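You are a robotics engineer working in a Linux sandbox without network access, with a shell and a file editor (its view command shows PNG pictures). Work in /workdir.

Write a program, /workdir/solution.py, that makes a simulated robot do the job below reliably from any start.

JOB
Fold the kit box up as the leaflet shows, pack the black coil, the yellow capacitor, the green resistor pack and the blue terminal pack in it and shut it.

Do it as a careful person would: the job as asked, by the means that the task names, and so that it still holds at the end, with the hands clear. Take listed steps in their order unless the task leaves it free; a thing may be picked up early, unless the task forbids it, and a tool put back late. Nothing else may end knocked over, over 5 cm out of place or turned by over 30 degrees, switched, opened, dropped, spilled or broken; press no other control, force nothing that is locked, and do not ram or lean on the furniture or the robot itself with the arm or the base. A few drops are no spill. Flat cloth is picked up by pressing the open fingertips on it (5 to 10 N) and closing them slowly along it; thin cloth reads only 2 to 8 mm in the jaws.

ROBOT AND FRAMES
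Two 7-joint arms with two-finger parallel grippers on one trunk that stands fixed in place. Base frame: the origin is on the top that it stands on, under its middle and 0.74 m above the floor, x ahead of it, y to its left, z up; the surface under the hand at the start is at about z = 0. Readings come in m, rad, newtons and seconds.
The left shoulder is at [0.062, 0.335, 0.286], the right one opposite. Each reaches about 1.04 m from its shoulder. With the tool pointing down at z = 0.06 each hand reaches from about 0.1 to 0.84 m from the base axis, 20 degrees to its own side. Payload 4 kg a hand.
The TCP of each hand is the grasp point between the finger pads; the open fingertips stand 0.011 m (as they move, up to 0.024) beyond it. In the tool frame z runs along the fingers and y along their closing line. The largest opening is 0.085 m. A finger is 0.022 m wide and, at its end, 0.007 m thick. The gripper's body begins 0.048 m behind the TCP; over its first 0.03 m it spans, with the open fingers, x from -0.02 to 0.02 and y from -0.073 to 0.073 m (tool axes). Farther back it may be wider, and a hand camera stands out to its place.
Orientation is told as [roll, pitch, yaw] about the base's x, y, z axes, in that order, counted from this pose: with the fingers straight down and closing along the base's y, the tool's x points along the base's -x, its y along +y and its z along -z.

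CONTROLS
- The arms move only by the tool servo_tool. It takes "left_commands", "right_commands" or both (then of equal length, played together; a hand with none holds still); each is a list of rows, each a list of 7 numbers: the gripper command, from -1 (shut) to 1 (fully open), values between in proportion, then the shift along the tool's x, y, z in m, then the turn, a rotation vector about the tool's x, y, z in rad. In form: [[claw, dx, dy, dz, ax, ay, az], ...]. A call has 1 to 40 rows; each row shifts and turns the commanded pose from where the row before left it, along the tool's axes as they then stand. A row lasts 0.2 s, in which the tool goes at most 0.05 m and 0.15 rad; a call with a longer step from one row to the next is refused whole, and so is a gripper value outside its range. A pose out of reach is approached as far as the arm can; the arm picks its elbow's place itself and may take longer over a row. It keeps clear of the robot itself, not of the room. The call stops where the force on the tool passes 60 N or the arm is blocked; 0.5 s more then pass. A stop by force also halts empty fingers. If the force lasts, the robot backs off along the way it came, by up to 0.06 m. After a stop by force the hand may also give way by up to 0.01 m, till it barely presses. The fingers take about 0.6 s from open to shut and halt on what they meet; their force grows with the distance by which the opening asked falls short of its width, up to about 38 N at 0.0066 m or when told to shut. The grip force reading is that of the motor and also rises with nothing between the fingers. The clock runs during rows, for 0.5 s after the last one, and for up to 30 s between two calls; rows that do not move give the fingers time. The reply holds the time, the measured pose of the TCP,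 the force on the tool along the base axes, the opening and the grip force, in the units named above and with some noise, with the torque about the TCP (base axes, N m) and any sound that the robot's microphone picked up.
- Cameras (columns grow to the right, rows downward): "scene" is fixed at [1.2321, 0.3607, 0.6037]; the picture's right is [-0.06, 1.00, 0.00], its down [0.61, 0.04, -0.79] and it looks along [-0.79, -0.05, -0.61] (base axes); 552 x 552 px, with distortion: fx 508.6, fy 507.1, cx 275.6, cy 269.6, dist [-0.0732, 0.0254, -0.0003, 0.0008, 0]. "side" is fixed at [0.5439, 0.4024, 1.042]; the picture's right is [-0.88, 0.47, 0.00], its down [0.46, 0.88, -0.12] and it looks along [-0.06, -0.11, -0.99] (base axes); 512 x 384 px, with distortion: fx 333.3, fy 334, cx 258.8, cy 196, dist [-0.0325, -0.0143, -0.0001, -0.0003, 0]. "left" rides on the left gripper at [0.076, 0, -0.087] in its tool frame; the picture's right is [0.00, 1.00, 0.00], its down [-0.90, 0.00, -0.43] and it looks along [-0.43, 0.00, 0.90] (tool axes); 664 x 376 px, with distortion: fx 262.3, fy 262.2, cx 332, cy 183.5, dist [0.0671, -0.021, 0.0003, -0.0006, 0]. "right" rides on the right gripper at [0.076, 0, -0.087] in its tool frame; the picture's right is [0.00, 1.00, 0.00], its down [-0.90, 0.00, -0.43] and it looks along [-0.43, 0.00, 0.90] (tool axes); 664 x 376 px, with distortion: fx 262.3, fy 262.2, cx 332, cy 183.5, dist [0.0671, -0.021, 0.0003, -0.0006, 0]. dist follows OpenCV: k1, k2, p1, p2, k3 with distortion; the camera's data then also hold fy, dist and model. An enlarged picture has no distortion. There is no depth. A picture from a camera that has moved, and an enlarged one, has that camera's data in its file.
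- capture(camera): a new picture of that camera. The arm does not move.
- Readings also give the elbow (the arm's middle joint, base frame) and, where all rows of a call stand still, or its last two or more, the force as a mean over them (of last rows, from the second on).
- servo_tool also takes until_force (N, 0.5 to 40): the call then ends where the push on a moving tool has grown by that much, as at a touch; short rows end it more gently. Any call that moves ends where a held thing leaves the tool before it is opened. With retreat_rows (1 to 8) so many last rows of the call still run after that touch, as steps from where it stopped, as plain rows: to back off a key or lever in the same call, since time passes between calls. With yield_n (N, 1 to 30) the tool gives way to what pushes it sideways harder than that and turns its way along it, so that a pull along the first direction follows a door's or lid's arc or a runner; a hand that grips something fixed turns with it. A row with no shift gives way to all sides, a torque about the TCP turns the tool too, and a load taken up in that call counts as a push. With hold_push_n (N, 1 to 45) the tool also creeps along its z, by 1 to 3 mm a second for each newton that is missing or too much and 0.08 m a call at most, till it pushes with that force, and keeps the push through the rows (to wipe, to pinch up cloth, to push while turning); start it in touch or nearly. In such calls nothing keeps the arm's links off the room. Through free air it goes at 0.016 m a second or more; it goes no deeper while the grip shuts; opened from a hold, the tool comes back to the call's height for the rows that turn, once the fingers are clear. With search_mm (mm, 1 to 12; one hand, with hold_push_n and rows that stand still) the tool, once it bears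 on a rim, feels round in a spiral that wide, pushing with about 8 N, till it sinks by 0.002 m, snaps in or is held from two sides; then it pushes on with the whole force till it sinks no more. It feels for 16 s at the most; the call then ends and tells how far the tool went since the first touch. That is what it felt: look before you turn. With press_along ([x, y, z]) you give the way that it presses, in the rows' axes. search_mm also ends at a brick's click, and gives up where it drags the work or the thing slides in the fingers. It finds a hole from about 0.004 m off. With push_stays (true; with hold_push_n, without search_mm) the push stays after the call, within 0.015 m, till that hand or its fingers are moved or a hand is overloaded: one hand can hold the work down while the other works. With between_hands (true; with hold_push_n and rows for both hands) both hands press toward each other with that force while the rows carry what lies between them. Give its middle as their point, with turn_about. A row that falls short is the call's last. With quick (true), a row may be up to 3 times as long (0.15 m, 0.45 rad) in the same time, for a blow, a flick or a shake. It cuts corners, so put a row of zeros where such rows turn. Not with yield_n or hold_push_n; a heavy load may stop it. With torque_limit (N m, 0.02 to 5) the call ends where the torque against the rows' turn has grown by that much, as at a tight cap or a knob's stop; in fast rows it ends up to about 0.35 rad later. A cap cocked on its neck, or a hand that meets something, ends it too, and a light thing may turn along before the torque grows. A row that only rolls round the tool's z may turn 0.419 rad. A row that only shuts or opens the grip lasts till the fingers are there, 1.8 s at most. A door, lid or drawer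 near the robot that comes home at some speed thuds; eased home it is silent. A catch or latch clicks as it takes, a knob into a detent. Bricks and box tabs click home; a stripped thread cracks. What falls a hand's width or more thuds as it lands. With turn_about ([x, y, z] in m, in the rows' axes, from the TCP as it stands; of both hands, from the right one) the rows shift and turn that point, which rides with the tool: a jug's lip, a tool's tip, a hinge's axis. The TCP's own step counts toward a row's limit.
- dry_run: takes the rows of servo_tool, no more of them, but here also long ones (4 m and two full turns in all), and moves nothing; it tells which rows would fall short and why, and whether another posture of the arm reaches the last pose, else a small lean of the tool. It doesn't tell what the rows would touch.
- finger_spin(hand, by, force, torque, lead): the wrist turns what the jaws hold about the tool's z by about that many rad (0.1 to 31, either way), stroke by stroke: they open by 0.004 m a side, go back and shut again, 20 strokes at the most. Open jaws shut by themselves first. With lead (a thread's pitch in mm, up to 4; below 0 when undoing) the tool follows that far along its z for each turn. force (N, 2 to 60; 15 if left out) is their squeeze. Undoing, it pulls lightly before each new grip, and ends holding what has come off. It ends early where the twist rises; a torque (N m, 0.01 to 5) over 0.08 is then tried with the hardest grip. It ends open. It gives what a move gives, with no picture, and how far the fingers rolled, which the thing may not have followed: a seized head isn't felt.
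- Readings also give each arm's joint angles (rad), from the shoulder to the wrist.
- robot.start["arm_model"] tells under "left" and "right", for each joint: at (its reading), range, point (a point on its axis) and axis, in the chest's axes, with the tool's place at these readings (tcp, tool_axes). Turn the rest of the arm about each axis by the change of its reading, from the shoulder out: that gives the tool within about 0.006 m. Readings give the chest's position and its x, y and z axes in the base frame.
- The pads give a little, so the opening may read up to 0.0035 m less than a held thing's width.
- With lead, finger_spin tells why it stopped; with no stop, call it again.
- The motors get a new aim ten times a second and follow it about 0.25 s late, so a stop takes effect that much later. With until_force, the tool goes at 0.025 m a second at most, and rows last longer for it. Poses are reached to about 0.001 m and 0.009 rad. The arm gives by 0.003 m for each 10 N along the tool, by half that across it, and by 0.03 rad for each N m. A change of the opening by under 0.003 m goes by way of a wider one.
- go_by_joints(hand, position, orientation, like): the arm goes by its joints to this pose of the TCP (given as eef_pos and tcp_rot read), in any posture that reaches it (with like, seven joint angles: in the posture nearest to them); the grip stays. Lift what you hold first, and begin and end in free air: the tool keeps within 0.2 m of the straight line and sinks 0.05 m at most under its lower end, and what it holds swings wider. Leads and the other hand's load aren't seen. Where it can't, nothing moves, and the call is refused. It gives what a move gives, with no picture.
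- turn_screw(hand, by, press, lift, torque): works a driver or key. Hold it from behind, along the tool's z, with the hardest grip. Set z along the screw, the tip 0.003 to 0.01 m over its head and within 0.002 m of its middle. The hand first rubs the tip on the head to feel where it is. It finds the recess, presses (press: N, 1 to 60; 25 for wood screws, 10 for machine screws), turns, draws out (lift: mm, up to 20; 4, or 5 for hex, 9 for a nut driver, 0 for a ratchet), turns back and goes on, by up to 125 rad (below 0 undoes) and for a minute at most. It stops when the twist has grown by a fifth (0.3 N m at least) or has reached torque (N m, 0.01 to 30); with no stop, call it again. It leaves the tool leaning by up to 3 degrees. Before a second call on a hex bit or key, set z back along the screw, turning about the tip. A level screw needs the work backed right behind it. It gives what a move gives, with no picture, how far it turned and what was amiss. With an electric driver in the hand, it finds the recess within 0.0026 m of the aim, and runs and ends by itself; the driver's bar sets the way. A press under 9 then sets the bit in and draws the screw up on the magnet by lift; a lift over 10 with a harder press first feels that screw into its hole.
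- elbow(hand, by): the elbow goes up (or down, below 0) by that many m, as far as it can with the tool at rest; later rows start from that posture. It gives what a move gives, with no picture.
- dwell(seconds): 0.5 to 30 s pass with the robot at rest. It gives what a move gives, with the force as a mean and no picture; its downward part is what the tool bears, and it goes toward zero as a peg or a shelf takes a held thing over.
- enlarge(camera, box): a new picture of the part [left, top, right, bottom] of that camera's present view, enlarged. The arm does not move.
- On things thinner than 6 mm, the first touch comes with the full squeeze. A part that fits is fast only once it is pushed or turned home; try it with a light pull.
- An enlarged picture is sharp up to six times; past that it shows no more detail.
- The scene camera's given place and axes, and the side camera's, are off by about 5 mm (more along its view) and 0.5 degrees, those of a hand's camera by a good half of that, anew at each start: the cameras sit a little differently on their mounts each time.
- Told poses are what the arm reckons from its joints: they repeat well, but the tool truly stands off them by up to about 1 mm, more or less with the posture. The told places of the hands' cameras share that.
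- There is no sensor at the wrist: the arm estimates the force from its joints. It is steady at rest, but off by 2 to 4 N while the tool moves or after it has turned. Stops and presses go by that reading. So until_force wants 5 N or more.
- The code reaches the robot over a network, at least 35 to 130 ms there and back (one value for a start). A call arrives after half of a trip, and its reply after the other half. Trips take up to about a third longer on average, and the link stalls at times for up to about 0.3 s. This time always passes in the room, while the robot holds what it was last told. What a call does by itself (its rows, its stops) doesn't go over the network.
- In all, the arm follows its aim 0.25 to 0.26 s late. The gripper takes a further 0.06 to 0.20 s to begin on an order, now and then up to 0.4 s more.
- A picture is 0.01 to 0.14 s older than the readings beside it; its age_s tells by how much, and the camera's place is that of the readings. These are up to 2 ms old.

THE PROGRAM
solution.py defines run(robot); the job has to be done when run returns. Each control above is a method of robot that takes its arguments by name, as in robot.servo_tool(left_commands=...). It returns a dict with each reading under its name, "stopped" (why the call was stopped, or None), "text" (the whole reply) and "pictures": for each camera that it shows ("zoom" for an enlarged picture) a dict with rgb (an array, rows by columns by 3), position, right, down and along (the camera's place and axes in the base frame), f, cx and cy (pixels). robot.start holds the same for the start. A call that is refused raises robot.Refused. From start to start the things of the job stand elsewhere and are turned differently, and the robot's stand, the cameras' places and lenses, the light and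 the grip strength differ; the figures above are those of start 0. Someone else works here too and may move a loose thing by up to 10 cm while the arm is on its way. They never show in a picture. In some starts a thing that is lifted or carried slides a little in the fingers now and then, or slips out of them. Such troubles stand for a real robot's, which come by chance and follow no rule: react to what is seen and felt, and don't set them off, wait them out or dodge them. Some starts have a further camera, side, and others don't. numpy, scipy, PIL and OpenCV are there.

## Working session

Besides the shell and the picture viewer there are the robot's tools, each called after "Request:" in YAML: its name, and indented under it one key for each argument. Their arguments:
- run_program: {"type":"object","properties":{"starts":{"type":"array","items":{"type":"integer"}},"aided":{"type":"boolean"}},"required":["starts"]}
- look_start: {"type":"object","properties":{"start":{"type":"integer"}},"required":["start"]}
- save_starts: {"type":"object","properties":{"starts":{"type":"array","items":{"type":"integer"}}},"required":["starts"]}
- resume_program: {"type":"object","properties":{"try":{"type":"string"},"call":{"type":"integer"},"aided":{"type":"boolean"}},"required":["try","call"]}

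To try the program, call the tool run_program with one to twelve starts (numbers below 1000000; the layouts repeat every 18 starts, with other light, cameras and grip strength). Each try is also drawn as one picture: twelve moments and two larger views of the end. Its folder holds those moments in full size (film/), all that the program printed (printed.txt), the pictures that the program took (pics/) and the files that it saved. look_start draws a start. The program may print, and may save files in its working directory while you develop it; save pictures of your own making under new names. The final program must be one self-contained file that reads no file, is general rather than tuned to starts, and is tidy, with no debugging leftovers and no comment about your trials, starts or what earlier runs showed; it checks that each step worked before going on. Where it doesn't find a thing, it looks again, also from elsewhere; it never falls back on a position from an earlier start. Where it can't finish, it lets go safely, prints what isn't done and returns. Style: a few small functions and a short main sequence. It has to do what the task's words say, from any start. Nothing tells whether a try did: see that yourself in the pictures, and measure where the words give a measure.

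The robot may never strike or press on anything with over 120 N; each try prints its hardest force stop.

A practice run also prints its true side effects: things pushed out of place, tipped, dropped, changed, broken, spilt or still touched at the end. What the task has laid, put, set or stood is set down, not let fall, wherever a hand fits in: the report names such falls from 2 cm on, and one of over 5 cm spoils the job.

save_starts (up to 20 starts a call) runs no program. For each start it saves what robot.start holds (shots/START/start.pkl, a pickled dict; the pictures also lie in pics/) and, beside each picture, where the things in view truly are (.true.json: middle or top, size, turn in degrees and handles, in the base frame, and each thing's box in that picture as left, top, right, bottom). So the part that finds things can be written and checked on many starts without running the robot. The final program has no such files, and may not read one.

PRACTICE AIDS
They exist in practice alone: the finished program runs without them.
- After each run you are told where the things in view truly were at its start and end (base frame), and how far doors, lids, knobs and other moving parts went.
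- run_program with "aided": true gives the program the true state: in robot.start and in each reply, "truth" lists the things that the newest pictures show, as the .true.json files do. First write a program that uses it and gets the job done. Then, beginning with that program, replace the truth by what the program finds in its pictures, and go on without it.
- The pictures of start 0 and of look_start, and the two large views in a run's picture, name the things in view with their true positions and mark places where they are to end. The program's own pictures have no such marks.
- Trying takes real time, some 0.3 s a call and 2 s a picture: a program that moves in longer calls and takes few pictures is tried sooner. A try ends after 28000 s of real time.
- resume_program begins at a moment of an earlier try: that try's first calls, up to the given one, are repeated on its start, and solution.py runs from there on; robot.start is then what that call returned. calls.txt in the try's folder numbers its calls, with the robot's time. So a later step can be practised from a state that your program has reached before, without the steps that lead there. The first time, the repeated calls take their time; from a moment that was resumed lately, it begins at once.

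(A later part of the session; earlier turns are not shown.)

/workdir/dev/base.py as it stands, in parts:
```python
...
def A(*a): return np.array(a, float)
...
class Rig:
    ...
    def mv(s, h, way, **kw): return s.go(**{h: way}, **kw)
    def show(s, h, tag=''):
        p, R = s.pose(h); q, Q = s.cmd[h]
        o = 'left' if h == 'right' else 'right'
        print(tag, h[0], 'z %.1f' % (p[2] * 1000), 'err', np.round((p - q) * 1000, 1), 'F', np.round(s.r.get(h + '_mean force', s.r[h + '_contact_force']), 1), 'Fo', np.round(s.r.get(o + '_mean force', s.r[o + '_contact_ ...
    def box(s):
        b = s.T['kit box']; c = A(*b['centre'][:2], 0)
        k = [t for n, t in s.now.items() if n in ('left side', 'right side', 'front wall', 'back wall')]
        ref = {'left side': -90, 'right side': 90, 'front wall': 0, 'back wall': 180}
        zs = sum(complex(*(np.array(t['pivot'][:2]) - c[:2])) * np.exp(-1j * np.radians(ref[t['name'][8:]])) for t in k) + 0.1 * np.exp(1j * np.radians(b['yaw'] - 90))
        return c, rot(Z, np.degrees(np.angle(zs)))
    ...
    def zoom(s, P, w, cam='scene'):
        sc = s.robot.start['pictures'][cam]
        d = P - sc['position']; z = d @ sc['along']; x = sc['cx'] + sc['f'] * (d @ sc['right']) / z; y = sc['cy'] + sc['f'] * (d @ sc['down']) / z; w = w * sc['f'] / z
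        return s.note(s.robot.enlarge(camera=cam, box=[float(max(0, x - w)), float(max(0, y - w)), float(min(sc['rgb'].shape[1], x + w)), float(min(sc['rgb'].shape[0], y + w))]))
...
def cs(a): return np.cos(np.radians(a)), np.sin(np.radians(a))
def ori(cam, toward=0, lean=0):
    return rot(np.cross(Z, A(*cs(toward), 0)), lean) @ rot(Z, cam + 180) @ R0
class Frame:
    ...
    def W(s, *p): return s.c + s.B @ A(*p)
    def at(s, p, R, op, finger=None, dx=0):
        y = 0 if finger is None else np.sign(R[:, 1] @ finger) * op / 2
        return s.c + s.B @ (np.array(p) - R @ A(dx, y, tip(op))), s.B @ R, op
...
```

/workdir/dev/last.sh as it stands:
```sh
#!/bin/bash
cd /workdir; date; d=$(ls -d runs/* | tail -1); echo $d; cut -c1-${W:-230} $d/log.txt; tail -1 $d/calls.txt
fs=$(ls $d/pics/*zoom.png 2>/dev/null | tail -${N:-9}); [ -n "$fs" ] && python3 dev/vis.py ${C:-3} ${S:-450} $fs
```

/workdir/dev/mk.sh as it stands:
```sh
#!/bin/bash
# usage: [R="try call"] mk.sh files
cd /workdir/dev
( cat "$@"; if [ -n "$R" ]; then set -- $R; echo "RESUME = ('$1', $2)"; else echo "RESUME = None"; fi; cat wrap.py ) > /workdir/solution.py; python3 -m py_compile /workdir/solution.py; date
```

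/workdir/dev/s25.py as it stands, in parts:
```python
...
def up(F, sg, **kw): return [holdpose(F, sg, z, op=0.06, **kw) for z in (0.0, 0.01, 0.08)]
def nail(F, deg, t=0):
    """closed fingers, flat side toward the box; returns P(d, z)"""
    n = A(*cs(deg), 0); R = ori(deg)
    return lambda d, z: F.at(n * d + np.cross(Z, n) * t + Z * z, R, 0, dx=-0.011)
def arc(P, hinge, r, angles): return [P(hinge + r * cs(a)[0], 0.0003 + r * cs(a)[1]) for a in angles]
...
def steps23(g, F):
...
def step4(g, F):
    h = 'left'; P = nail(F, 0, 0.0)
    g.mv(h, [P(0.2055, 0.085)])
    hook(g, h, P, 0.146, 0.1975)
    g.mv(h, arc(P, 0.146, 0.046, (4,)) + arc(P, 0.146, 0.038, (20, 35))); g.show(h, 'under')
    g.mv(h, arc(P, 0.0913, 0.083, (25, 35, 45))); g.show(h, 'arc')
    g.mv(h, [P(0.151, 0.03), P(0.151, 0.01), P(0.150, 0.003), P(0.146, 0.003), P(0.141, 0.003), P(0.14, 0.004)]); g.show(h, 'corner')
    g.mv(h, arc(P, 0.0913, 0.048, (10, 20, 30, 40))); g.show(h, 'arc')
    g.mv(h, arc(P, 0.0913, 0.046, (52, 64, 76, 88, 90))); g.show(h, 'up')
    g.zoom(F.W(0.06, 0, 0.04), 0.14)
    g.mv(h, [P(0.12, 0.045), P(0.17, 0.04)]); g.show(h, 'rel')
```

```bash
cd /workdir/dev; N=6 ./last.sh
```

```text
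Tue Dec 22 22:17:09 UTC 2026
runs/014_start13
[31] arc l z 84.1 err [ 1.2 -0.2  0.7] F [ 4.9 -6.  -2.5] Fo [-0. -4. 26.] op 0.0 | 426,180,2 y86 t0 FW=21 IW=38 LFE=68 LS=63 RFE=67 RS=64 WT=22
[32] corner l z 37.8 err [ 8.3 -0.1  9.4] F [12.7 -5.9  9.2] Fo [-0. -4. 26.] op 0.0 | 426,180,1 y86 t0 IW=78 LFE=68 LS=63 RFE=67 RS=64 WT=13
[33] arc l z 63.6 err [11.5  0.3  8. ] F [17.  -5.8  2.3] Fo [-1. -4. 26.] op 0.0 | 426,181,1 y86 t0 FW=26 IW=50 LFE=68 LS=63 RFE=67 RS=64 WT=16
[34] up l z 82.6 err [ 7.8  0.2 11.9] F [ 9.4 -3.2 15.7] Fo [-1. -3. 26.] op 0.0 | 426,181,1 y86 t0 FW=66 IW=76 LFE=108 LS=64 RFE=108 RS=65 WT=24
[36] rel l z 63.8 err [ 0.3  0.2 -0.6] F [ 2.5 -5.9 -2.7] Fo [-2. -3. 26.] op 0.0 | 426,181,2 y86 t0 FW=30 IW=41 LFE=68 LS=64 RFE=67 RS=64 WT=9
[37] behind l z 50.5 err [-0.   0.7  0.6] F [ 3.4 -4.  -0.8] Fo [-1. -3. 26.] op 15.8 | 426,181,2 y86 t0 FW=30 IW=41 LFE=68 LS=64 RFE=67 RS=64 WT=9
[38] up l z 72.5 err [3.8 0.1 4.4] F [ 6.8 -3.4  6. ] Fo [-1. -3. 26.] op 19.1 | 426,181,1 y86 t0 FW=64 IW=56 LFE=76 LS=62 RFE=76 RS=62 WT=15
[39] (0.091, 0.055) l z 76.1 err [1.7 0.4 1.2] F [ 4.7 -3.6 -0.5] Fo [-1. -3. 26.] op 18.0 | 426,181,2 y86 t0 FW=70 IW=49 LFE=79 LS=62 RFE=79 RS=62 WT=14
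[40] (0.086, 0.057) l z 77.9 err [1.3 0.  1. ] F [ 7.7 -4.9 -0.1] Fo [-1. -3. 26.] op 17.6 | 426,181,2 y86 t0 FW=78 IW=46 LFE=86 LS=62 RFE=86 RS=62 WT=13
[41] (0.076, 0.0575) l z 78.5 err [ 1.  -0.2  1.1] F [ 6.2 -4.5  1.9] Fo [-1. -3. 26.] op 17.6 | 426,181,2 y86 t0 FW=88 IW=43 LFE=99 LS=63 RFE=99 RS=62 WT=12
[43] (0.093, 0.047, 20, 0.024) l z 77.9 err [1.5 0.4 3.9] F [ 3.7 -2.6  6.8] Fo [-1. -3. 26.] op 27.7 | 426,181,1 y86 t0 FW=90 IW=44 LFE=100 LS=63 RFE=100 RS=63 WT=11
[44] (0.093, 0.044, 15, 0.038) l z 73.1 err [2.  0.2 1.9] F [ 6.9 -5.3  2.4] Fo [-2. -3. 26.] op 42.1 | 426,181,1 y86 t0 FW=90 IW=45 LFE=100 LS=63 RFE=101 RS=63 WT=11
[46] (0.093, 0.036, 5, 0.038) l z 65.0 err [3.3 0.3 4.3] F [ 7.4 -2.9  5.4] Fo [-2. -3. 26.] op 43.9 | 426,181,1 y86 t0 FW=88 IW=53 LFE=101 LS=64 RFE=101 RS=64 WT=12
[47] (0.093, 0.03, 0, 0.035) l z 63.3 err [3.4 0.3 9.9] F [ 2.4 -2.8 16.9] Fo [-3. -3. 26.] op 42.1 | 426,181,1 y86 t0 FW=88 IW=60 LFE=103 LS=65 RFE=103 RS=65 WT=10
[49] (0.093, 0.024, 0, 0.028) l z 59.7 err [ 0.7  0.5 11.6] F [-1.3 -0.8 20.5] Fo [-2. -3. 26.] op 44.6 | 426,181,1 y86 t0 FW=87 IW=62 LFE=103 LS=66 RFE=103 RS=65 WT=10
[50]    stopped: stopped in row 2 (left hand): the held thing left the tool; the commanded pose is now the measured one
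[51]    stopped: stopped in row 2 (left hand): the held thing left the tool; the commanded pose is now the measured one
[52]    stopped: stopped in row 2 (left hand): the held thing left the tool; the commanded pose is now the measured one
[53]    stopped: stopped in row 2 (left hand): the held thing left the tool; the commanded pose is now the measured one
[54]    stopped: stopped in row 2 (left hand): the held thing left the tool; the commanded pose is now the measured one
[55]    stopped: stopped in row 2 (left hand): the held thing left the tool; the commanded pose is now the measured one
[56]    stopped: stopped in row 2 (left hand): the held thing left the tool; the commanded pose is now the measured one
[57] (0.093, 0.02, 0, 0.021) l z 53.2 err [ 0.2 -0.3  8.7] F [-2.7 -3.9 19.1] Fo [ 0. -6. 32.] op 46.4 | 425,181,1 y86 t0 FW=82 IW=72 LFE=101 LS=68 RFE=101 RS=68 WT=12
[59]    stopped: stopped in row 2 (left hand): the held thing left the tool; the commanded pose is now the measured one
[60]    stopped: stopped in row 2 (left hand): the held thing left the tool; the commanded pose is now the measured one
[61]    stopped: stopped in row 2 (left hand): the held thing left the tool; the commanded pose is now the measured one
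[62]    stopped: stopped in row 2 (left hand): the held thing left the tool; the commanded pose is now the measured one
[63] (0.093, 0.02, 0, 0.015) l z 51.8 err [ 0.3 -0.2  7.1] F [-3.7 -1.1 19.6] Fo [ 1. -8. 31.] op 46.4 | 425,181,1 y85 t0 FW=78 IW=75 LFE=99 LS=70 RFE=100 RS=70 WT=13
[64]    stopped: stopped in row 2 (left hand): the held thing left the tool; the commanded pose is now the measured one
[65] (0.093, 0.02, 0, 0.011) l z 51.8 err [ 0.1 -0.2  7.1] F [-1.5 -2.1 19.2] Fo [ 1. -8. 33.] op 46.4 | 425,181,1 y85 t0 FW=77 IW=76 LFE=98 LS=70 RFE=98 RS=70 WT=14
[66] (0.091, 0.02, 0, 0.006) l z 50.2 err [ 0.6 -0.1  5.6] F [-2.2 -2.5 19.1] Fo [ 1. -8. 32.] op 46.4 | 426,181,1 y85 t0 FW=76 IW=79 LFE=98 LS=72 RFE=99 RS=72 WT=14
[68]    stopped: stopped in row 5 (left hand): the held thing left the tool; the commanded pose is now the measured one
[69] rel l z 140.7 err [-2.6  0.7 -3.2] F [ 2.1 -4.  -1.3] Fo [ 2. -8. 31.] op 30.2 | 426,182,1 y85 t0 FW=48 IW=45 LFE=68 LS=67 RFE=68 RS=67 WT=10
70 136.1 s enlarge
```

View /workdir/tmp/a.png

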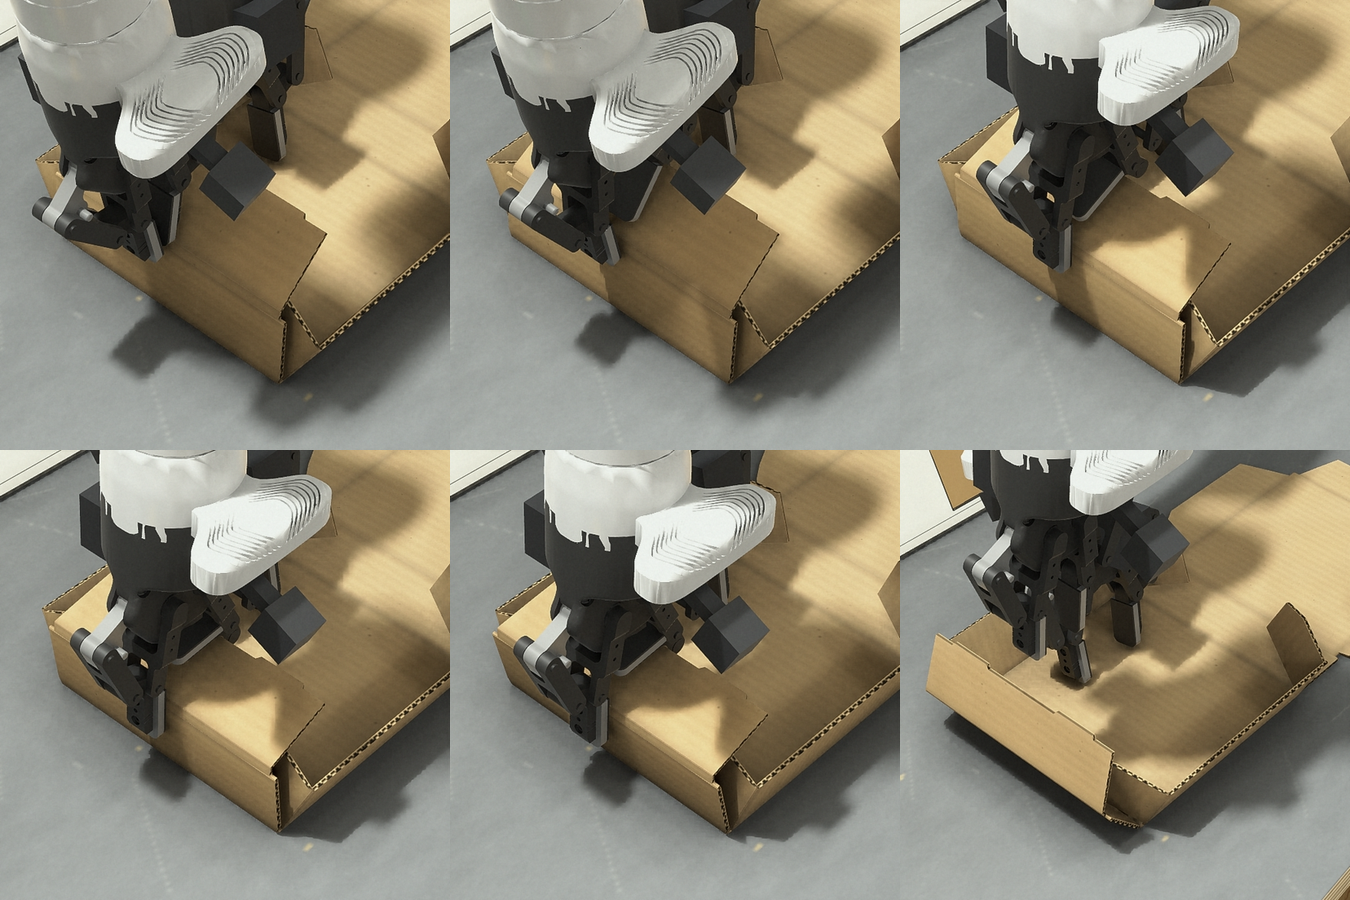

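```bash
cd /workdir/dev; python3 - <<'E'
s=open('s25.py').read()
a=s.index("    g.mv(h, arc(P, 0.146, 0.046, (4,)) + arc(P, 0.146, 0.038, (20, 35)))")
s=s[:a]+'''    g.mv(h, arc(P, 0.146, 0.046, (4,)) + arc(P, 0.146, 0.040, (20, 35, 55, 75, 95, 112, 124))); g.show(h, 'crease')
    g.mv(h, [P(0.14, 0.028), P(0.154, 0.016), P(0.155, 0.004), P(0.154, 0.002), P(0.151, 0.002), P(0.146, 0.002), P(0.141, 0.002)]); g.show(h, 'corner')
    g.mv(h, arc(P, 0.0913, 0.048, (10, 20, 30, 40))); g.show(h, 'arc')
    g.mv(h, arc(P, 0.0913, 0.044, (52, 64, 76, 82))); g.show(h, 'up')
    g.zoom(F.W(0.06, 0, 0.04), 0.14)
    g.mv(h, [P(0.12, 0.04), P(0.16, 0.035), P(0.16, 0.105)]); g.show(h, 'rel')
'''
open('s25.py','w').write(s)
E
cat > e4.py <<'E'
def step5(g, F):
    h = 'left'
    P = lambda u, z, lean, op: F.at((u, 0.0, z), ori(90, 0, lean), op, X)
    g.mv(h, [P(0.16, 0.105, 10, 0.08), P(0.155, 0.1, 10, 0.08), P(0.15, 0.022, 10, 0.08), P(0.135, 0.022, 10, 0.08)]); g.show(h, 'behind')
    g.mv(h, [P(0.0925 + 0.043 * cs(a)[0], 0.043 * cs(a)[1], l, 0.08) for a, l in ((35, 14), (50, 22), (65, 30), (80, 38), (90, 46))]); g.show(h, 'up')
    g.zoom(F.W(0.06, 0, 0.04), 0.13)
    for k, w in enumerate(((0.0925, 0.044, 46, 0.05), (0.0925, 0.044, 35, 0.047), (0.0925, 0.044, 20, 0.043), (0.0925, 0.040, 8, 0.039), (0.0925, 0.034, 0, 0.033), (0.0925, 0.028, 0, 0.026), (0.0925, 0.024, 0, 0.019), (0.0925, 0.022, 0, 0.014), (0.0925, 0.022, 0, 0.010), (0.091, 0.022, 0, 0.006))):
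        g.mv(h, [P(*w)] * 2, step=0.012); g.show(h, w)
        if k in (0, 2, 4, 6, 9): g.zoom(F.W(0.06, 0, 0.04), 0.13)
    g.mv(h, [P(0.103, 0.024, 0, 0.03)] * 2 + [P(0.103, 0.12, 0, 0.03)]); g.show(h, 'rel')
def run(robot):
    g = Rig(robot); F = Frame(*g.box())
    g.zoom(F.W(0.03, 0, 0.0), 0.14)
    steps23(g, F)
    g.zoom(F.W(0.03, 0, 0.04), 0.16)
    step4(g, F)
    step5(g, F)
    g.zoom(F.W(0.03, 0, 0.04), 0.16)
E
R="013_start13 29" ./mk.sh base.py s25.py e4.py
```

```text
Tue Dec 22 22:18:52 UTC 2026
```

Request:
resume_program:
  try: "013_start13"
  call: 29
  aided: true

```text
start 13: the program ran to its end; ended at 116 s after 27 calls; force stops 0; side effects: kit is still touched; picture: runs/015_start13/film.png
truly, at the start (base frame, m): kit box middle [0.428, 0.177, 0.002], turned 86.0 degrees; black coil middle [0.666, 0.323, 0.011], turned -84.0 degrees; kit box inside top [0.426, 0.177, 0.003], turned 86.0 degrees; yellow capacitor middle [0.771, 0.206, 0.011], turned -178.0 degrees; green resistor pack middle [0.731, 0.107, 0.009], turned -41.0 degrees; blue terminal pack middle [0.886, 0.166, 0.011], turned 166.0 degrees; leaflet middle [0.405, -0.159, 0.133], turned 173.0 degrees; kit box right side middle [0.437, 0.289, 0.002], turned to 0.0 degrees (shut 90.0, open 0.0); kit box left side middle [0.419, 0.065, 0.002], turned to 0.0 degrees (shut 90.0, open 0.0); kit box right back ear middle [0.32, 0.298, 0.002], turned to 0.0 degrees (shut 90.0, open 0.0); kit box left back ear middle [0.303, 0.074, 0.002], turned to 0.0 degrees (shut 90.0, open 0.0); kit box right front ear middle [0.554, 0.28, 0.002], turned to -0.0 degrees (shut 90.0, open 0.0); kit box left front ear middle [0.536, 0.056, 0.002], turned to -0.0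 degrees (shut 90.0, open 0.0); kit box back wall middle [0.311, 0.186, 0.002], turned to -0.0 degrees (shut 90.0, open 0.0); kit box left lid wing middle [0.188, 0.093, 0.002], turned to 0.0 degrees (shut 90.0, open 0.0); kit box right lid wing middle [0.204, 0.297, 0.002], turned to 0.0 degrees (shut 90.0, open 0.0)
truly, at the end (base frame, m): kit box middle [0.426, 0.182, 0.002], turned 86.0 degrees; black coil middle [0.666, 0.323, 0.011], turned -84.0 degrees; kit box inside top [0.424, 0.182, 0.003], turned 86.0 degrees; yellow capacitor middle [0.771, 0.206, 0.011], turned -178.0 degrees; green resistor pack middle [0.731, 0.107, 0.009], turned -41.0 degrees; blue terminal pack middle [0.886, 0.166, 0.011], turned 166.0 degrees; kit box left side middle [0.42, 0.084, 0.025], turned to 64.9 degrees (shut 90.0, open 0.0); kit box inner wall middle [0.558, 0.173, 0.066], turned to 45.3 degrees (shut 90.0, open 0.0); kit box left back ear middle [0.322, 0.115, 0.036], turned to 66.5 degrees (shut 90.0, open 0.0); kit box back wall middle [0.309, 0.189, 0.002], turned to 0.1 degrees (shut 90.0, open 0.0); kit box wall top middle [0.557, 0.173, 0.039], turned to 5.9 degrees (shut 90.0, open 0.0); kit box left front ear middle [0.52, 0.102, 0.036], turned to 67.7 degrees (shut 90.0, open 0.0); kit box front wall middle [0.536, 0.174, 0.019], turned to 42.3 degrees (shut 90.0, open 0.0); kit box right front ear middle [0.53, 0.248, 0.036], turned to 66.6 degrees (shut 90.0, open 0.0); kit box right side middle [0.432, 0.279, 0.025], turned to 65.0 degrees (shut 90.0, open 0.0); kit box right back ear middle [0.331, 0.262, 0.036], turned to 65.6 degrees (shut 90.0, open 0.0)
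truly, parts that move: kit box right side turns from 90 (shut) to 0 (open) degrees: 0 at the start, 0 to 134.4 on the way, 65 at the end; kit box left side turns from 90 (shut) to 0 (open) degrees: 0 at the start, 0 to 134.5 on the way, 64.9 at the end; kit box right back ear turns from 90 (shut) to 0 (open) degrees: 0 at the start, -0.5 to 131.4 on the way, 65.6 at the end; kit box left back ear turns from 90 (shut) to 0 (open) degrees: 0 at the start, -0.6 to 132.9 on the way, 66.5 at the end; kit box right front ear turns from 90 (shut) to 0 (open) degrees: -0 at the start, -0.5 to 133.1 on the way, 66.6 at the end; kit box left front ear turns from 90 (shut) to 0 (open) degrees: -0 at the start, -0.6 to 135.2 on the way, 67.7 at the end; kit box back wall turns from 90 (shut) to 0 (open) degrees: -0 at the start, -0 to 0.2 on the way, 0.1 at the end; kit box left lid wing turns from 90 (shut) to 0 (open) degrees: 0 at the start, 0 to 0 on the way, 0 at the end
```

```bash
cd /workdir/dev; N=8 C=4 S=400 ./last.sh
```

```text
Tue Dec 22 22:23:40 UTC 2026
runs/015_start13
[29] rest l z 28.0 err [-0.3 -0.2  0.6] F [ 3.6 -4.1 -4.6] Fo [-1. -4. 26.] op 0.0 | 426,180,2 y86 t0 IW=12 LFE=68 LS=63 RFE=67 RS=64 WT=5
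[30] crease l z 59.9 err [ 2.7 -0.1  2. ] F [ 6.5 -5.4 -1.4] Fo [-0. -4. 26.] op 0.0 | 426,180,2 y86 t0 FW=9 IW=104 LFE=69 LS=63 RFE=69 RS=64 WT=20
[31] corner l z 36.6 err [ 7.3 -0.8 10.2] F [10.8 -6.9 11. ] Fo [-0. -4. 26.] op 0.0 | 426,180,2 y86 t0 IW=87 LFE=68 LS=63 RFE=67 RS=64 WT=5
[32] arc l z 58.7 err [6.2 0.3 3.1] F [ 9.8 -5.6 -1. ] Fo [-2. -3. 26.] op 0.0 | 425,181,2 y86 t0 FW=21 IW=89 LFE=68 LS=63 RFE=68 RS=64 WT=19
[33] up l z 79.1 err [ 9.3 -0.2 10.8] F [13.5 -3.1 12.4] Fo [-2. -3. 26.] op 0.0 | 425,181,1 y86 t0 FW=56 IW=89 LFE=109 LS=64 RFE=108 RS=65 WT=19
[35] rel l z 130.1 err [-0.1 -0.6  0.7] F [ 3.6 -6.3 -3.1] Fo [-2. -3. 26.] op 0.0 | 425,181,2 y86 t0 FW=24 IW=51 LFE=68 LS=64 RFE=67 RS=64 WT=7
[36] behind l z 43.4 err [2.8 0.2 1.5] F [ 6.2 -3.9 -0.1] Fo [-2. -3. 26.] op 80.6 | 425,181,2 y86 t0 FW=30 IW=53 LFE=68 LS=64 RFE=67 RS=64 WT=8
[37] up l z 81.7 err [ 1.6 -0.5  0.8] F [ 7.9 -3.2  0.8] Fo [-1. -3. 26.] op 80.6 | 425,181,2 y86 t0 FW=82 IW=47 LFE=88 LS=62 RFE=88 RS=62 WT=6
[39] (0.0925, 0.044, 46, 0.05) l z 78.5 err [2.4 0.1 1.7] F [ 6.9 -4.9  1.5] Fo [-1. -3. 26.] op 56.9 | 425,181,2 y86 t0 FW=78 IW=64 LFE=85 LS=63 RFE=85 RS=63 WT=-1
[41] (0.0925, 0.044, 35, 0.047) l z 76.3 err [ 2.3 -0.   1. ] F [ 9.2 -4.9 -0.7] Fo [-1. -3. 26.] op 54.4 | 425,181,2 y86 t0 FW=78 IW=78 LFE=88 LS=65 RFE=88 RS=65 WT=-2
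[42] (0.0925, 0.044, 20, 0.043) l z 76.9 err [0.4 0.  4.5] F [ 3.  -4.8  7.6] Fo [-1. -2. 26.] op 51.8 | 426,181,1 y86 t0 FW=81 IW=79 LFE=94 LS=66 RFE=94 RS=66 WT=-1
[44] (0.0925, 0.04, 8, 0.039) l z 72.0 err [ 3.9 -0.4  6.5] F [ 5.  -3.4 11.8] Fo [-1. -3. 26.] op 49.0 | 426,181,1 y86 t0 FW=77 IW=77 LFE=90 LS=66 RFE=90 RS=66 WT=2
[45] (0.0925, 0.034, 0, 0.033) l z 63.7 err [ 3.9 -0.2  6.1] F [ 4.8 -3.2  8.4] Fo [-1. -3. 26.] op 39.2 | 426,181,1 y86 t0 FW=83 IW=55 LFE=88 LS=66 RFE=88 RS=66 WT=5
[47] (0.0925, 0.028, 0, 0.026) l z 62.7 err [ 6.5 -0.4 10.5] F [ 6.1 -1.8 14.6] Fo [-1. -2. 26.] op 38.9 | 426,181,1 y86 t0 FW=78 IW=57 LFE=84 LS=66 RFE=84 RS=66 WT=7
[48] (0.0925, 0.024, 0, 0.019) l z 60.7 err [ 8.5 -0.6 12.1] F [ 8.6 -1.  15.2] Fo [-1. -2. 26.] op 39.2 | 426,181,1 y86 t0 FW=72 IW=63 LFE=81 LS=66 RFE=81 RS=66 WT=8
[50] (0.0925, 0.022, 0, 0.014) l z 59.4 err [ 9.4 -0.5 12.7] F [ 9.9 -1.5 16.9] Fo [-1. -2. 25.] op 39.2 | 426,181,1 y86 t0 FW=69 IW=66 LFE=80 LS=66 RFE=80 RS=66 WT=8
[51] (0.0925, 0.022, 0, 0.01) l z 58.6 err [ 9.1 -0.6 11.9] F [ 8.4 -4.4 15.9] Fo [-1. -2. 26.] op 39.2 | 426,181,1 y86 t0 FW=67 IW=68 LFE=79 LS=66 RFE=79 RS=66 WT=8
[52] (0.091, 0.022, 0, 0.006) l z 58.8 err [ 9.3 -0.5 12.2] F [ 9.  -1.5 15.9] Fo [-1. -2. 26.] op 39.2 | 426,181,1 y86 t0 FW=66 IW=68 LFE=78 LS=66 RFE=78 RS=66 WT=8
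[54]    stopped: stopped in row 5 (left hand): the held thing left the tool; the commanded pose is now the measured one
[55] rel l z 140.4 err [-2.   0.7 -3.5] F [ 0.6 -3.7 -2.8] Fo [ 3. -2. 29.] op 29.2 | 426,182,2 y86 t0 FW=42 IW=45 LFE=68 LS=65 RFE=67 RS=65 WT=6
56 115.8 s enlarge
```

View /workdir/tmp/a.png

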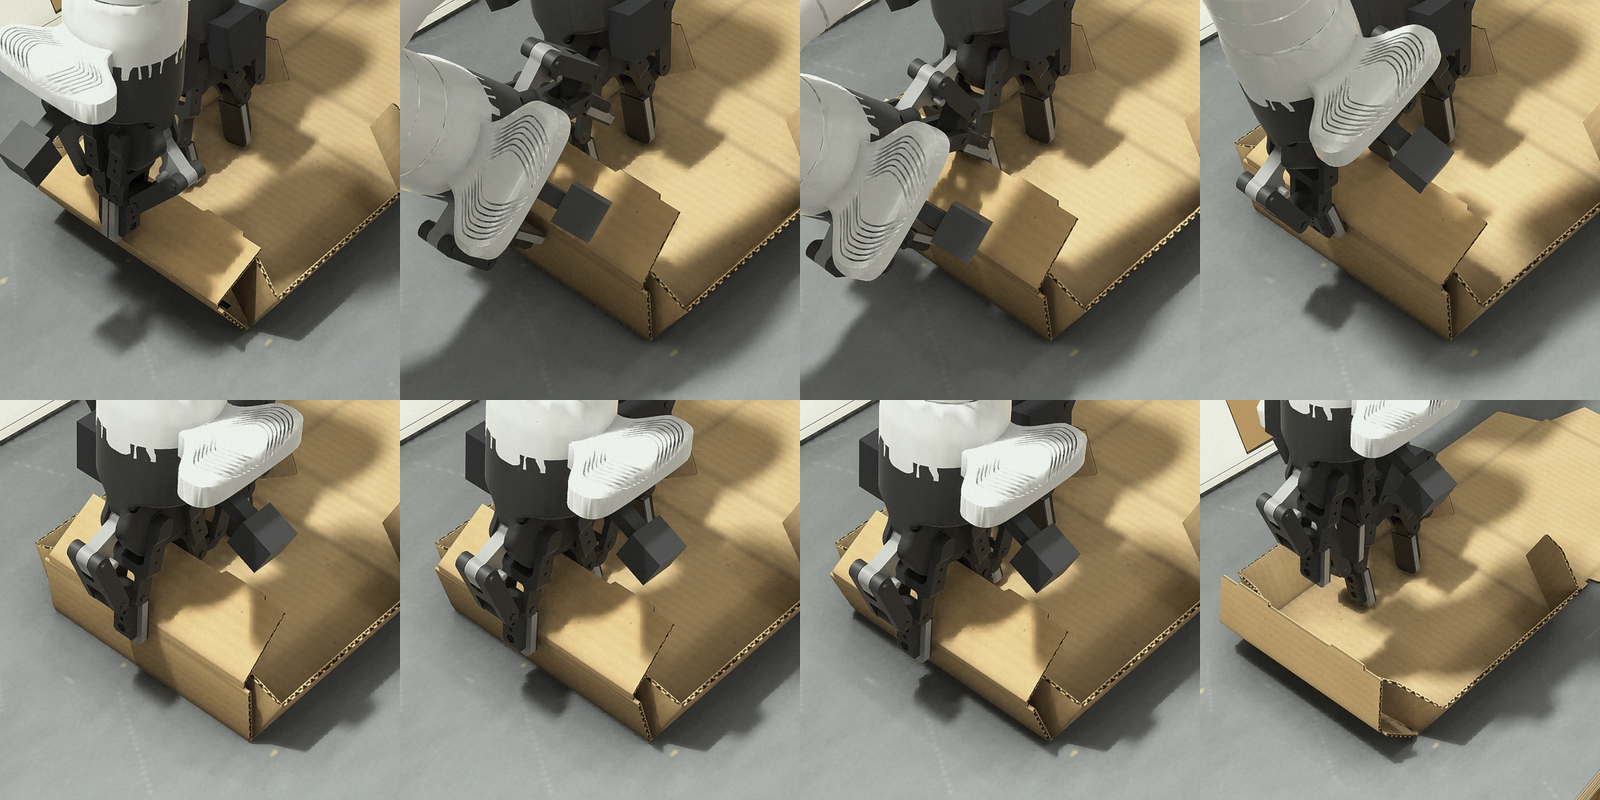

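```bash
cd /workdir/dev; python3 - <<'E'
s=open('s25.py').read()
a=s.index("    g.mv(h, [P(0.14, 0.028), P(0.154, 0.016)")
s=s[:a]
s=s.replace("def nail(F, deg, t=0):","def nail(F, deg, t=0, lean=0):").replace("n = A(*cs(deg), 0); R = ori(deg)\n","n = A(*cs(deg), 0); R = ori(deg, deg, lean) if lean else ori(deg)\n")
open('s25.py','w').write(s)
E
cat > e4.py <<'E'
def step5(g, F):
    h = 'left'; P0 = nail(F, 0); P = nail(F, 0, 0.04, 10)
    g.mv(h, [P0(0.146, 0.04), P0(0.18, 0.03), P(0.185, 0.02), P(0.18, 0.014), P(0.16, 0.014), P(0.151, 0.014)]); g.show(h, 'C')
    for r, a in ((0.061, (22, 32)), (0.063, (45, 58)), (0.064, (70, 82)), (0.064, (92, 100))):
        g.mv(h, arc(P, 0.0913, r, a)); g.show(h, a)
    g.zoom(F.W(0.06, 0, 0.04), 0.13)
    for w in ((0.078, 0.059), (0.076, 0.055), (0.075, 0.051), (0.075, 0.047), (0.075, 0.043)):
        g.mv(h, [P(*w)] * 3); g.show(h, w)
    g.zoom(F.W(0.06, 0, 0.04), 0.13)
    h = 'right'
    Q = lambda u, z, op: F.at((u, -0.052, z), ori(-90, -90, 20), op, X)
    g.mv(h, up(F, -1, u=-0.02) + [Q(0.1, 0.085, 0.075), Q(0.1, 0.07, 0.075), Q(0.1, 0.016, 0.075)]); g.show(h, 'straddle')
    g.zoom(F.W(0.06, 0, 0.04), 0.13)
    for w in ((0.094, 0.016, 0.045), (0.0935, 0.018, 0.035), (0.0935, 0.018, 0.026), (0.093, 0.016, 0.02), (0.093, 0.014, 0.015), (0.093, 0.014, 0.01), (0.091, 0.014, 0.006)):
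        g.mv(h, [Q(*w)] * 2); g.show(h, w)
    g.zoom(F.W(0.06, 0, 0.04), 0.13)
    g.mv('left', [P(0.075, 0.12)]); g.show(h, 'left off')
    g.mv(h, [Q(0.103, 0.014, 0.03)] * 3); g.show(h, 'open')
def run(robot):
    g = Rig(robot); F = Frame(*g.box())
    g.zoom(F.W(0.03, 0, 0.0), 0.14)
    steps23(g, F)
    g.zoom(F.W(0.03, 0, 0.04), 0.16)
    step4(g, F)
    step5(g, F)
    g.zoom(F.W(0.03, 0, 0.04), 0.16)
E
R="013_start13 29" ./mk.sh base.py s25.py e4.py
```

```text
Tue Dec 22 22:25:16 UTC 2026
```

Request:
resume_program:
  try: "013_start13"
  call: 29
  aided: true

```text
start 13: the program ran to its end; ended at 113 s after 26 calls; force stops 0; side effects: kit left front ear is still touched; picture: runs/016_start13/film.png
truly, at the start (base frame, m): kit box middle [0.428, 0.177, 0.002], turned 86.0 degrees; black coil middle [0.666, 0.323, 0.011], turned -84.0 degrees; kit box inside top [0.426, 0.177, 0.003], turned 86.0 degrees; yellow capacitor middle [0.771, 0.206, 0.011], turned -178.0 degrees; green resistor pack middle [0.731, 0.107, 0.009], turned -41.0 degrees; blue terminal pack middle [0.886, 0.166, 0.011], turned 166.0 degrees; leaflet middle [0.405, -0.159, 0.133], turned 173.0 degrees; kit box right side middle [0.437, 0.289, 0.002], turned to 0.0 degrees (shut 90.0, open 0.0); kit box left side middle [0.419, 0.065, 0.002], turned to 0.0 degrees (shut 90.0, open 0.0); kit box right back ear middle [0.32, 0.298, 0.002], turned to 0.0 degrees (shut 90.0, open 0.0); kit box left back ear middle [0.303, 0.074, 0.002], turned to 0.0 degrees (shut 90.0, open 0.0); kit box right front ear middle [0.554, 0.28, 0.002], turned to -0.0 degrees (shut 90.0, open 0.0); kit box left front ear middle [0.536, 0.056, 0.002], turned to -0.0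 degrees (shut 90.0, open 0.0); kit box back wall middle [0.311, 0.186, 0.002], turned to -0.0 degrees (shut 90.0, open 0.0); kit box left lid wing middle [0.188, 0.093, 0.002], turned to 0.0 degrees (shut 90.0, open 0.0); kit box right lid wing middle [0.204, 0.297, 0.002], turned to 0.0 degrees (shut 90.0, open 0.0)
truly, at the end (base frame, m): kit box middle [0.417, 0.165, 0.002], turned 83.0 degrees; black coil middle [0.666, 0.323, 0.011], turned -84.0 degrees; kit box inside top [0.416, 0.166, 0.003], turned 83.0 degrees; yellow capacitor middle [0.771, 0.206, 0.011], turned -178.0 degrees; green resistor pack middle [0.731, 0.107, 0.009], turned -41.0 degrees; blue terminal pack middle [0.886, 0.166, 0.011], turned 166.0 degrees; kit box left front ear middle [0.515, 0.075, 0.034], turned to 46.6 degrees (shut 90.0, open 0.0); kit box front wall middle [0.534, 0.151, 0.003], turned to 3.1 degrees (shut 90.0, open 0.0); kit box wall top middle [0.562, 0.147, 0.005], turned to 6.5 degrees (shut 90.0, open 0.0); kit box inner wall middle [0.578, 0.145, 0.027], turned to 50.2 degrees (shut 90.0, open 0.0); kit box right front ear middle [0.527, 0.227, 0.036], turned to 64.5 degrees (shut 90.0, open 0.0); kit box left side middle [0.405, 0.069, 0.025], turned to 65.6 degrees (shut 90.0, open 0.0); kit box right side middle [0.429, 0.263, 0.025], turned to 63.5 degrees (shut 90.0, open 0.0); kit box left back ear middle [0.31, 0.105, 0.036], turned to 66.5 degrees (shut 90.0, open 0.0); kit box back wall middle [0.301, 0.18, 0.002], turned to -0.0 degrees (shut 90.0, open 0.0); kit box right back ear middle [0.327, 0.252, 0.036], turned to 65.6 degrees (shut 90.0, open 0.0)
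truly, parts that move: kit box right side turns from 90 (shut) to 0 (open) degrees: 0 at the start, 0 to 63.5 on the way, 63.5 at the end; kit box left side turns from 90 (shut) to 0 (open) degrees: 0 at the start, 0 to 67.8 on the way, 65.6 at the end; kit box right back ear turns from 90 (shut) to 0 (open) degrees: 0 at the start, 0 to 65.7 on the way, 65.6 at the end; kit box left back ear turns from 90 (shut) to 0 (open) degrees: 0 at the start, 0 to 66.6 on the way, 66.5 at the end; kit box right front ear turns from 90 (shut) to 0 (open) degrees: -0 at the start, -0 to 69.1 on the way, 64.5 at the end; kit box left front ear turns from 90 (shut) to 0 (open) degrees: -0 at the start, -0 to 69.1 on the way, 46.6 at the end; kit box back wall turns from 90 (shut) to 0 (open) degrees: -0 at the start, -0.2 to 0.2 on the way, -0 at the end; kit box left lid wing turns from 90 (shut) to 0 (open) degrees: 0 at the start, 0 to 0 on the way, 0 at the end
```

```bash
cd /workdir/dev; N=6 C=3 S=400 ./last.sh
```

```text
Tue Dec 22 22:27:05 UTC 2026
runs/016_start13
[29] rest l z 28.0 err [-0.3 -0.2  0.6] F [ 3.6 -4.1 -4.6] Fo [-1. -4. 26.] op 0.0 | 426,180,2 y86 t0 IW=12 LFE=68 LS=63 RFE=67 RS=64 WT=5
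[30] crease l z 60.0 err [ 2.9 -0.   2.1] F [ 6.8 -5.4 -1. ] Fo [-0. -3. 26.] op 0.0 | 426,180,2 y86 t0 FW=9 IW=104 LFE=69 LS=63 RFE=69 RS=64 WT=21
[31] C l z 37.3 err [ 0.8 -0.4  1.1] F [ 6.4 -7.   0. ] Fo [-0. -4. 26.] op 0.0 | 426,180,1 y86 t0 IW=70 LFE=68 LS=63 RFE=67 RS=64 WT=10
[32] (22, 32) l z 53.6 err [ 1.   0.5 -1.2] F [ 4.4 -5.3 -4. ] Fo [-0. -4. 26.] op 0.0 | 426,180,2 y86 t0 FW=14 IW=72 LFE=68 LS=63 RFE=67 RS=64 WT=13
[33] (45, 58) l z 76.3 err [0.5 0.4 0.4] F [ 4.9 -7.  -1.3] Fo [-0. -4. 26.] op 0.0 | 426,180,2 y86 t0 FW=16 IW=89 LFE=68 LS=63 RFE=67 RS=64 WT=15
[34] (70, 82) l z 86.4 err [0.2 0.2 0.6] F [ 1.3 -5.8 -1.3] Fo [-0. -3. 26.] op 0.0 | 427,180,2 y86 t0 FW=4 IW=51 LFE=68 LS=63 RFE=67 RS=64 WT=6
[35] (92, 100) l z 85.9 err [ 0.2 -0.2  0.4] F [ 3.4 -6.  -2.3] Fo [-0. -3. 26.] op 0.0 | 427,180,2 y86 t0 FW=4 IW=51 LFE=68 LS=63 RFE=67 RS=64 WT=6
[37] (0.078, 0.059) l z 80.9 err [ 0.3 -0.  -0.3] F [ 3.6 -3.8 -0.4] Fo [-0. -3. 26.] op 0.0 | 427,181,2 y86 t0 FW=4 IW=51 LFE=68 LS=63 RFE=67 RS=64 WT=6
[38] (0.076, 0.055) l z 77.2 err [-0.2 -0.2  0. ] F [ 3.4 -5.6 -2. ] Fo [-0. -3. 26.] op 0.0 | 427,181,2 y86 t0 FW=4 IW=51 LFE=68 LS=63 RFE=67 RS=64 WT=6
[39] (0.075, 0.051) l z 73.5 err [ 0.  -0.1  0.3] F [ 1.8 -6.  -2.2] Fo [ 0. -3. 26.] op 0.0 | 427,181,2 y86 t0 FW=4 IW=51 LFE=68 LS=63 RFE=67 RS=64 WT=6
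[40] (0.075, 0.047) l z 69.4 err [0.5 0.2 0.2] F [ 3.5 -5.5 -2.6] Fo [ 0. -3. 26.] op 0.0 | 427,181,2 y86 t0 FW=4 IW=51 LFE=68 LS=63 RFE=67 RS=64 WT=6
[41] (0.075, 0.043) l z 65.5 err [ 0.7 -0.1  0.3] F [ 2.8 -5.7 -0.8] Fo [ 0. -3. 26.] op 0.0 | 427,181,2 y86 t0 FW=4 IW=51 LFE=68 LS=63 RFE=67 RS=64 WT=6
[43] straddle r z 30.0 err [ 0.4  0.2 -0.1] F [3.2 0.2 2.8] Fo [ 4. -6. -2.] op 75.2 | 418,166,2 y83 t0 FW=3 IW=50 LFE=48 LS=68 RFE=66 RS=64 WT=6
[45] (0.094, 0.016, 0.045) r z 36.8 err [1.  0.1 0. ] F [4.  0.2 2.3] Fo [ 3. -5. -1.] op 45.4 | 418,166,2 y83 t0 FW=3 IW=50 LFE=52 LS=67 RFE=66 RS=64 WT=6
[46] (0.0935, 0.018, 0.035) r z 40.2 err [0.2 0.1 0.2] F [ 4.5 -0.5  2.4] Fo [ 4. -6. -1.] op 35.3 | 418,166,2 y83 t0 FW=3 IW=50 LFE=52 LS=66 RFE=66 RS=64 WT=6
[47] (0.0935, 0.018, 0.026) r z 41.0 err [1.1 0.2 0.3] F [ 4.6 -1.   2.5] Fo [ 3. -6. -1.] op 25.9 | 418,166,2 y83 t0 FW=3 IW=50 LFE=52 LS=66 RFE=66 RS=64 WT=6
[48] (0.093, 0.016, 0.02) r z 39.5 err [0.6 0.5 0.5] F [ 4.2 -0.8  2. ] Fo [ 4. -6. -0.] op 19.4 | 418,166,2 y83 t0 FW=3 IW=50 LFE=52 LS=66 RFE=66 RS=64 WT=6
[49] (0.093, 0.014, 0.015) r z 37.9 err [ 0.8 -0.2  0.7] F [ 5.  -0.5  2.9] Fo [ 3. -6.  0.] op 14.8 | 418,166,2 y83 t0 FW=3 IW=50 LFE=52 LS=66 RFE=66 RS=64 WT=6
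[50] (0.093, 0.014, 0.01) r z 37.7 err [0.8 0.4 0.5] F [4.2 0.  1.8] Fo [ 3. -5. -1.] op 9.7 | 417,166,2 y83 t0 FW=3 IW=50 LFE=53 LS=66 RFE=65 RS=64 WT=6
[51] (0.091, 0.014, 0.006) r z 37.6 err [0.7 0.4 0.4] F [ 4.5 -0.2  1.7] Fo [ 4. -4. -2.] op 5.0 | 417,165,2 y83 t0 FW=3 IW=50 LFE=54 LS=66 RFE=64 RS=64 WT=6
[53] left off r z 37.5 err [0.7 0.3 0.3] F [ 4.7 -0.1  1.8] Fo [ 1. -6. -4.] op 5.0 | 417,165,2 y83 t0 FW=3 IW=50 LFE=54 LS=66 RFE=64 RS=64 WT=6
[54] open r z 36.3 err [ 0.4  0.1 -0.2] F [ 5.  -0.5  2. ] Fo [ 1. -4. -2.] op 29.9 | 417,165,2 y83 t0 FW=3 IW=50 LFE=46 LS=66 RFE=64 RS=64 WT=6
55 112.9 s enlarge
```

View /workdir/tmp/a.png

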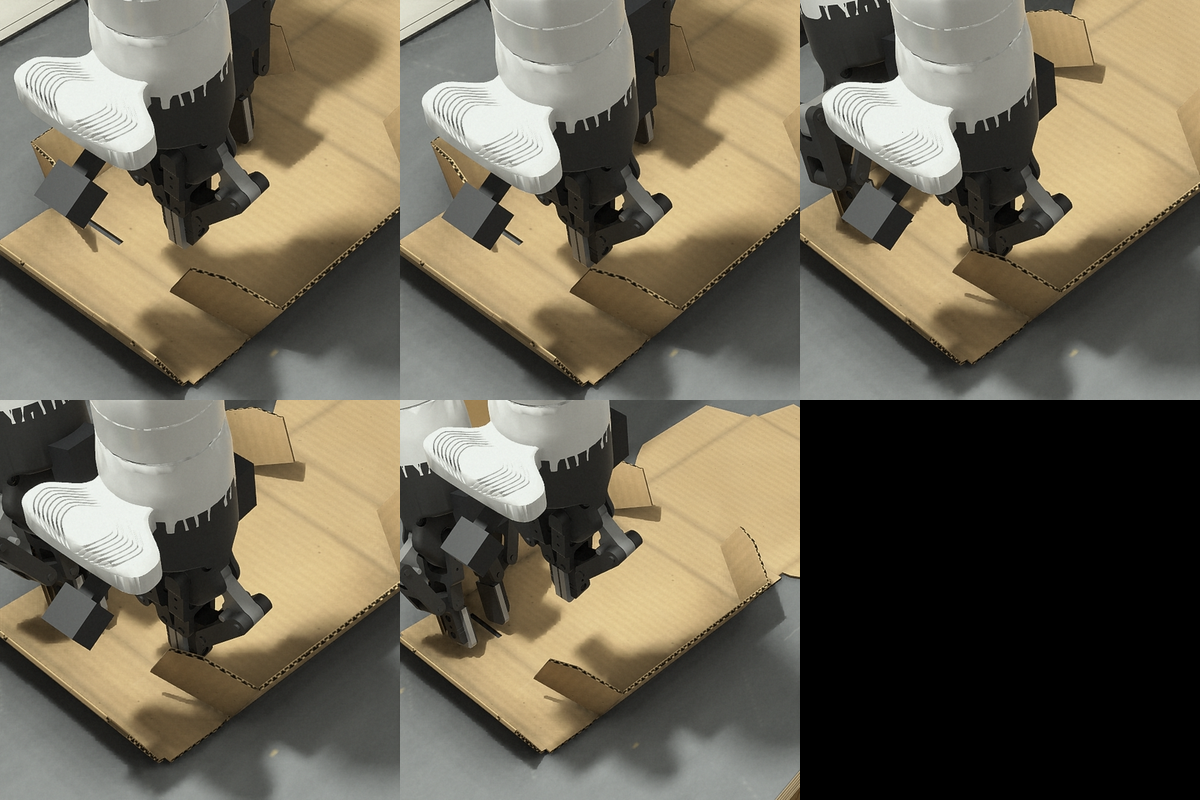

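```bash
cd /workdir/dev; python3 - <<'E'
s=open('s25.py').read()
a=s.index("    g.mv(h, arc(P, 0.146, 0.046, (4,)) + arc(P, 0.146, 0.040, (20, 35, 55")
s=s[:a]
open('s25.py','w').write(s)
s=open('e4.py').read()
a=s.index("    g.mv(h, [P0(0.146, 0.04)"); b=s.index("    g.zoom(F.W(0.06, 0, 0.04), 0.13)")
s=s[:a]+'''    g.mv(h, [P(0.21, 0.008), P(0.203, 0.006), P(0.196, 0.006)]); g.show(h, 'C')
    E = lambda u, z: P(u - 0.002, z - 0.011)
    for r, a in ((0.105, (12, 17, 24)), (0.104, (32, 42)), (0.104, (54, 66)), (0.104, (78, 90)), (0.104, (100,))):
        g.mv(h, arc(E, 0.0913, r, a)); g.show(h, a)
    g.mv(h, [P(0.08, 0.08), P(0.088, 0.068)]); g.show(h, 'slide')
    for w in ((0.085, 0.066), (0.081, 0.063)):
        g.mv(h, [P(*w)] * 2); g.show(h, w)
'''+s[b:]
open('e4.py','w').write(s)
E
R="013_start13 29" ./mk.sh base.py s25.py e4.py
```

```text
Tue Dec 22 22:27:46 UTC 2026
```

Request:
resume_program:
  try: "013_start13"
  call: 29
  aided: true

```text
start 13: the program ran to its end; ended at 115 s after 29 calls; force stops 0; side effects: kit roll is still touched; picture: runs/017_start13/film.png
truly, at the start (base frame, m): kit box middle [0.428, 0.177, 0.002], turned 86.0 degrees; black coil middle [0.666, 0.323, 0.011], turned -84.0 degrees; kit box inside top [0.426, 0.177, 0.003], turned 86.0 degrees; yellow capacitor middle [0.771, 0.206, 0.011], turned -178.0 degrees; green resistor pack middle [0.731, 0.107, 0.009], turned -41.0 degrees; blue terminal pack middle [0.886, 0.166, 0.011], turned 166.0 degrees; leaflet middle [0.405, -0.159, 0.133], turned 173.0 degrees; kit box right side middle [0.437, 0.289, 0.002], turned to 0.0 degrees (shut 90.0, open 0.0); kit box left side middle [0.419, 0.065, 0.002], turned to 0.0 degrees (shut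 90.0, open 0.0); kit box right back ear middle [0.32, 0.298, 0.002], turned to 0.0 degrees (shut 90.0, open 0.0); kit box left back ear middle [0.303, 0.074, 0.002], turned to 0.0 degrees (shut 90.0, open 0.0); kit box right front ear middle [0.554, 0.28, 0.002], turned to -0.0 degrees (shut 90.0, open 0.0); kit box left front ear middle [0.536, 0.056, 0.002], turned to -0.0 degrees (shut 90.0, open 0.0); kit box back wall middle [0.311, 0.186, 0.002], turned to -0.0 degrees (shut 90.0, open 0.0); kit box left lid wing middle [0.188, 0.093, 0.002], turned to 0.0 degrees (shut 90.0, open 0.0); kit box right lid wing middle [0.204, 0.297, 0.002], turned to 0.0 degrees (shut 90.0, open 0.0)
truly, at the end (base frame, m): kit box middle [0.37, 0.114, 0.002], turned 110.0 degrees; black coil middle [0.666, 0.323, 0.011], turned -84.0 degrees; kit box inside top [0.369, 0.113, 0.003], turned 110.0 degrees; yellow capacitor middle [0.771, 0.206, 0.011], turned -178.0 degrees; green resistor pack middle [0.731, 0.107, 0.009], turned -41.0 degrees; blue terminal pack middle [0.886, 0.166, 0.011], turned 166.0 degrees; kit box left front ear middle [0.498, 0.074, 0.036], turned to 52.0 degrees (shut 90.0, open 0.0); kit box wall top middle [0.507, 0.164, 0.01], turned to 0.1 degrees (shut 90.0, open 0.0); kit box front wall middle [0.48, 0.154, 0.005], turned to 8.5 degrees (shut 90.0, open 0.0); kit box inner wall middle [0.532, 0.173, 0.018], turned to 10.6 degrees (shut 90.0, open 0.0); kit box right front ear middle [0.438, 0.221, 0.037], turned to 66.1 degrees (shut 90.0, open 0.0); kit box left side middle [0.405, 0.019, 0.023], turned to 56.5 degrees (shut 90.0, open 0.0); kit box right side middle [0.336, 0.208, 0.023], turned to 58.2 degrees (shut 90.0, open 0.0); kit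 box left back ear middle [0.304, 0.005, 0.037], turned to 65.9 degrees (shut 90.0, open 0.0); kit box back wall middle [0.26, 0.073, 0.002], turned to -0.2 degrees (shut 90.0, open 0.0); kit box right back ear middle [0.249, 0.152, 0.037], turned to 65.1 degrees (shut 90.0, open 0.0)
truly, parts that move: kit box right side turns from 90 (shut) to 0 (open) degrees: 0 at the start, 0 to 63.5 on the way, 58.2 at the end; kit box left side turns from 90 (shut) to 0 (open) degrees: 0 at the start, 0 to 63.1 on the way, 56.5 at the end; kit box right back ear turns from 90 (shut) to 0 (open) degrees: 0 at the start, 0 to 65.7 on the way, 65.1 at the end; kit box left back ear turns from 90 (shut) to 0 (open) degrees: 0 at the start, 0 to 66.6 on the way, 65.9 at the end; kit box right front ear turns from 90 (shut) to 0 (open) degrees: -0 at the start, -0 to 113.9 on the way, 66.1 at the end; kit box left front ear turns from 90 (shut) to 0 (open) degrees: -0 at the start, -0 to 114.1 on the way, 52 at the end; kit box back wall turns from 90 (shut) to 0 (open) degrees: -0 at the start, -1.5 to 0.2 on the way, -0.2 at the end; kit box left lid wing turns from 90 (shut) to 0 (open) degrees: 0 at the start, 0 to 0 on the way, 0 at the end
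```

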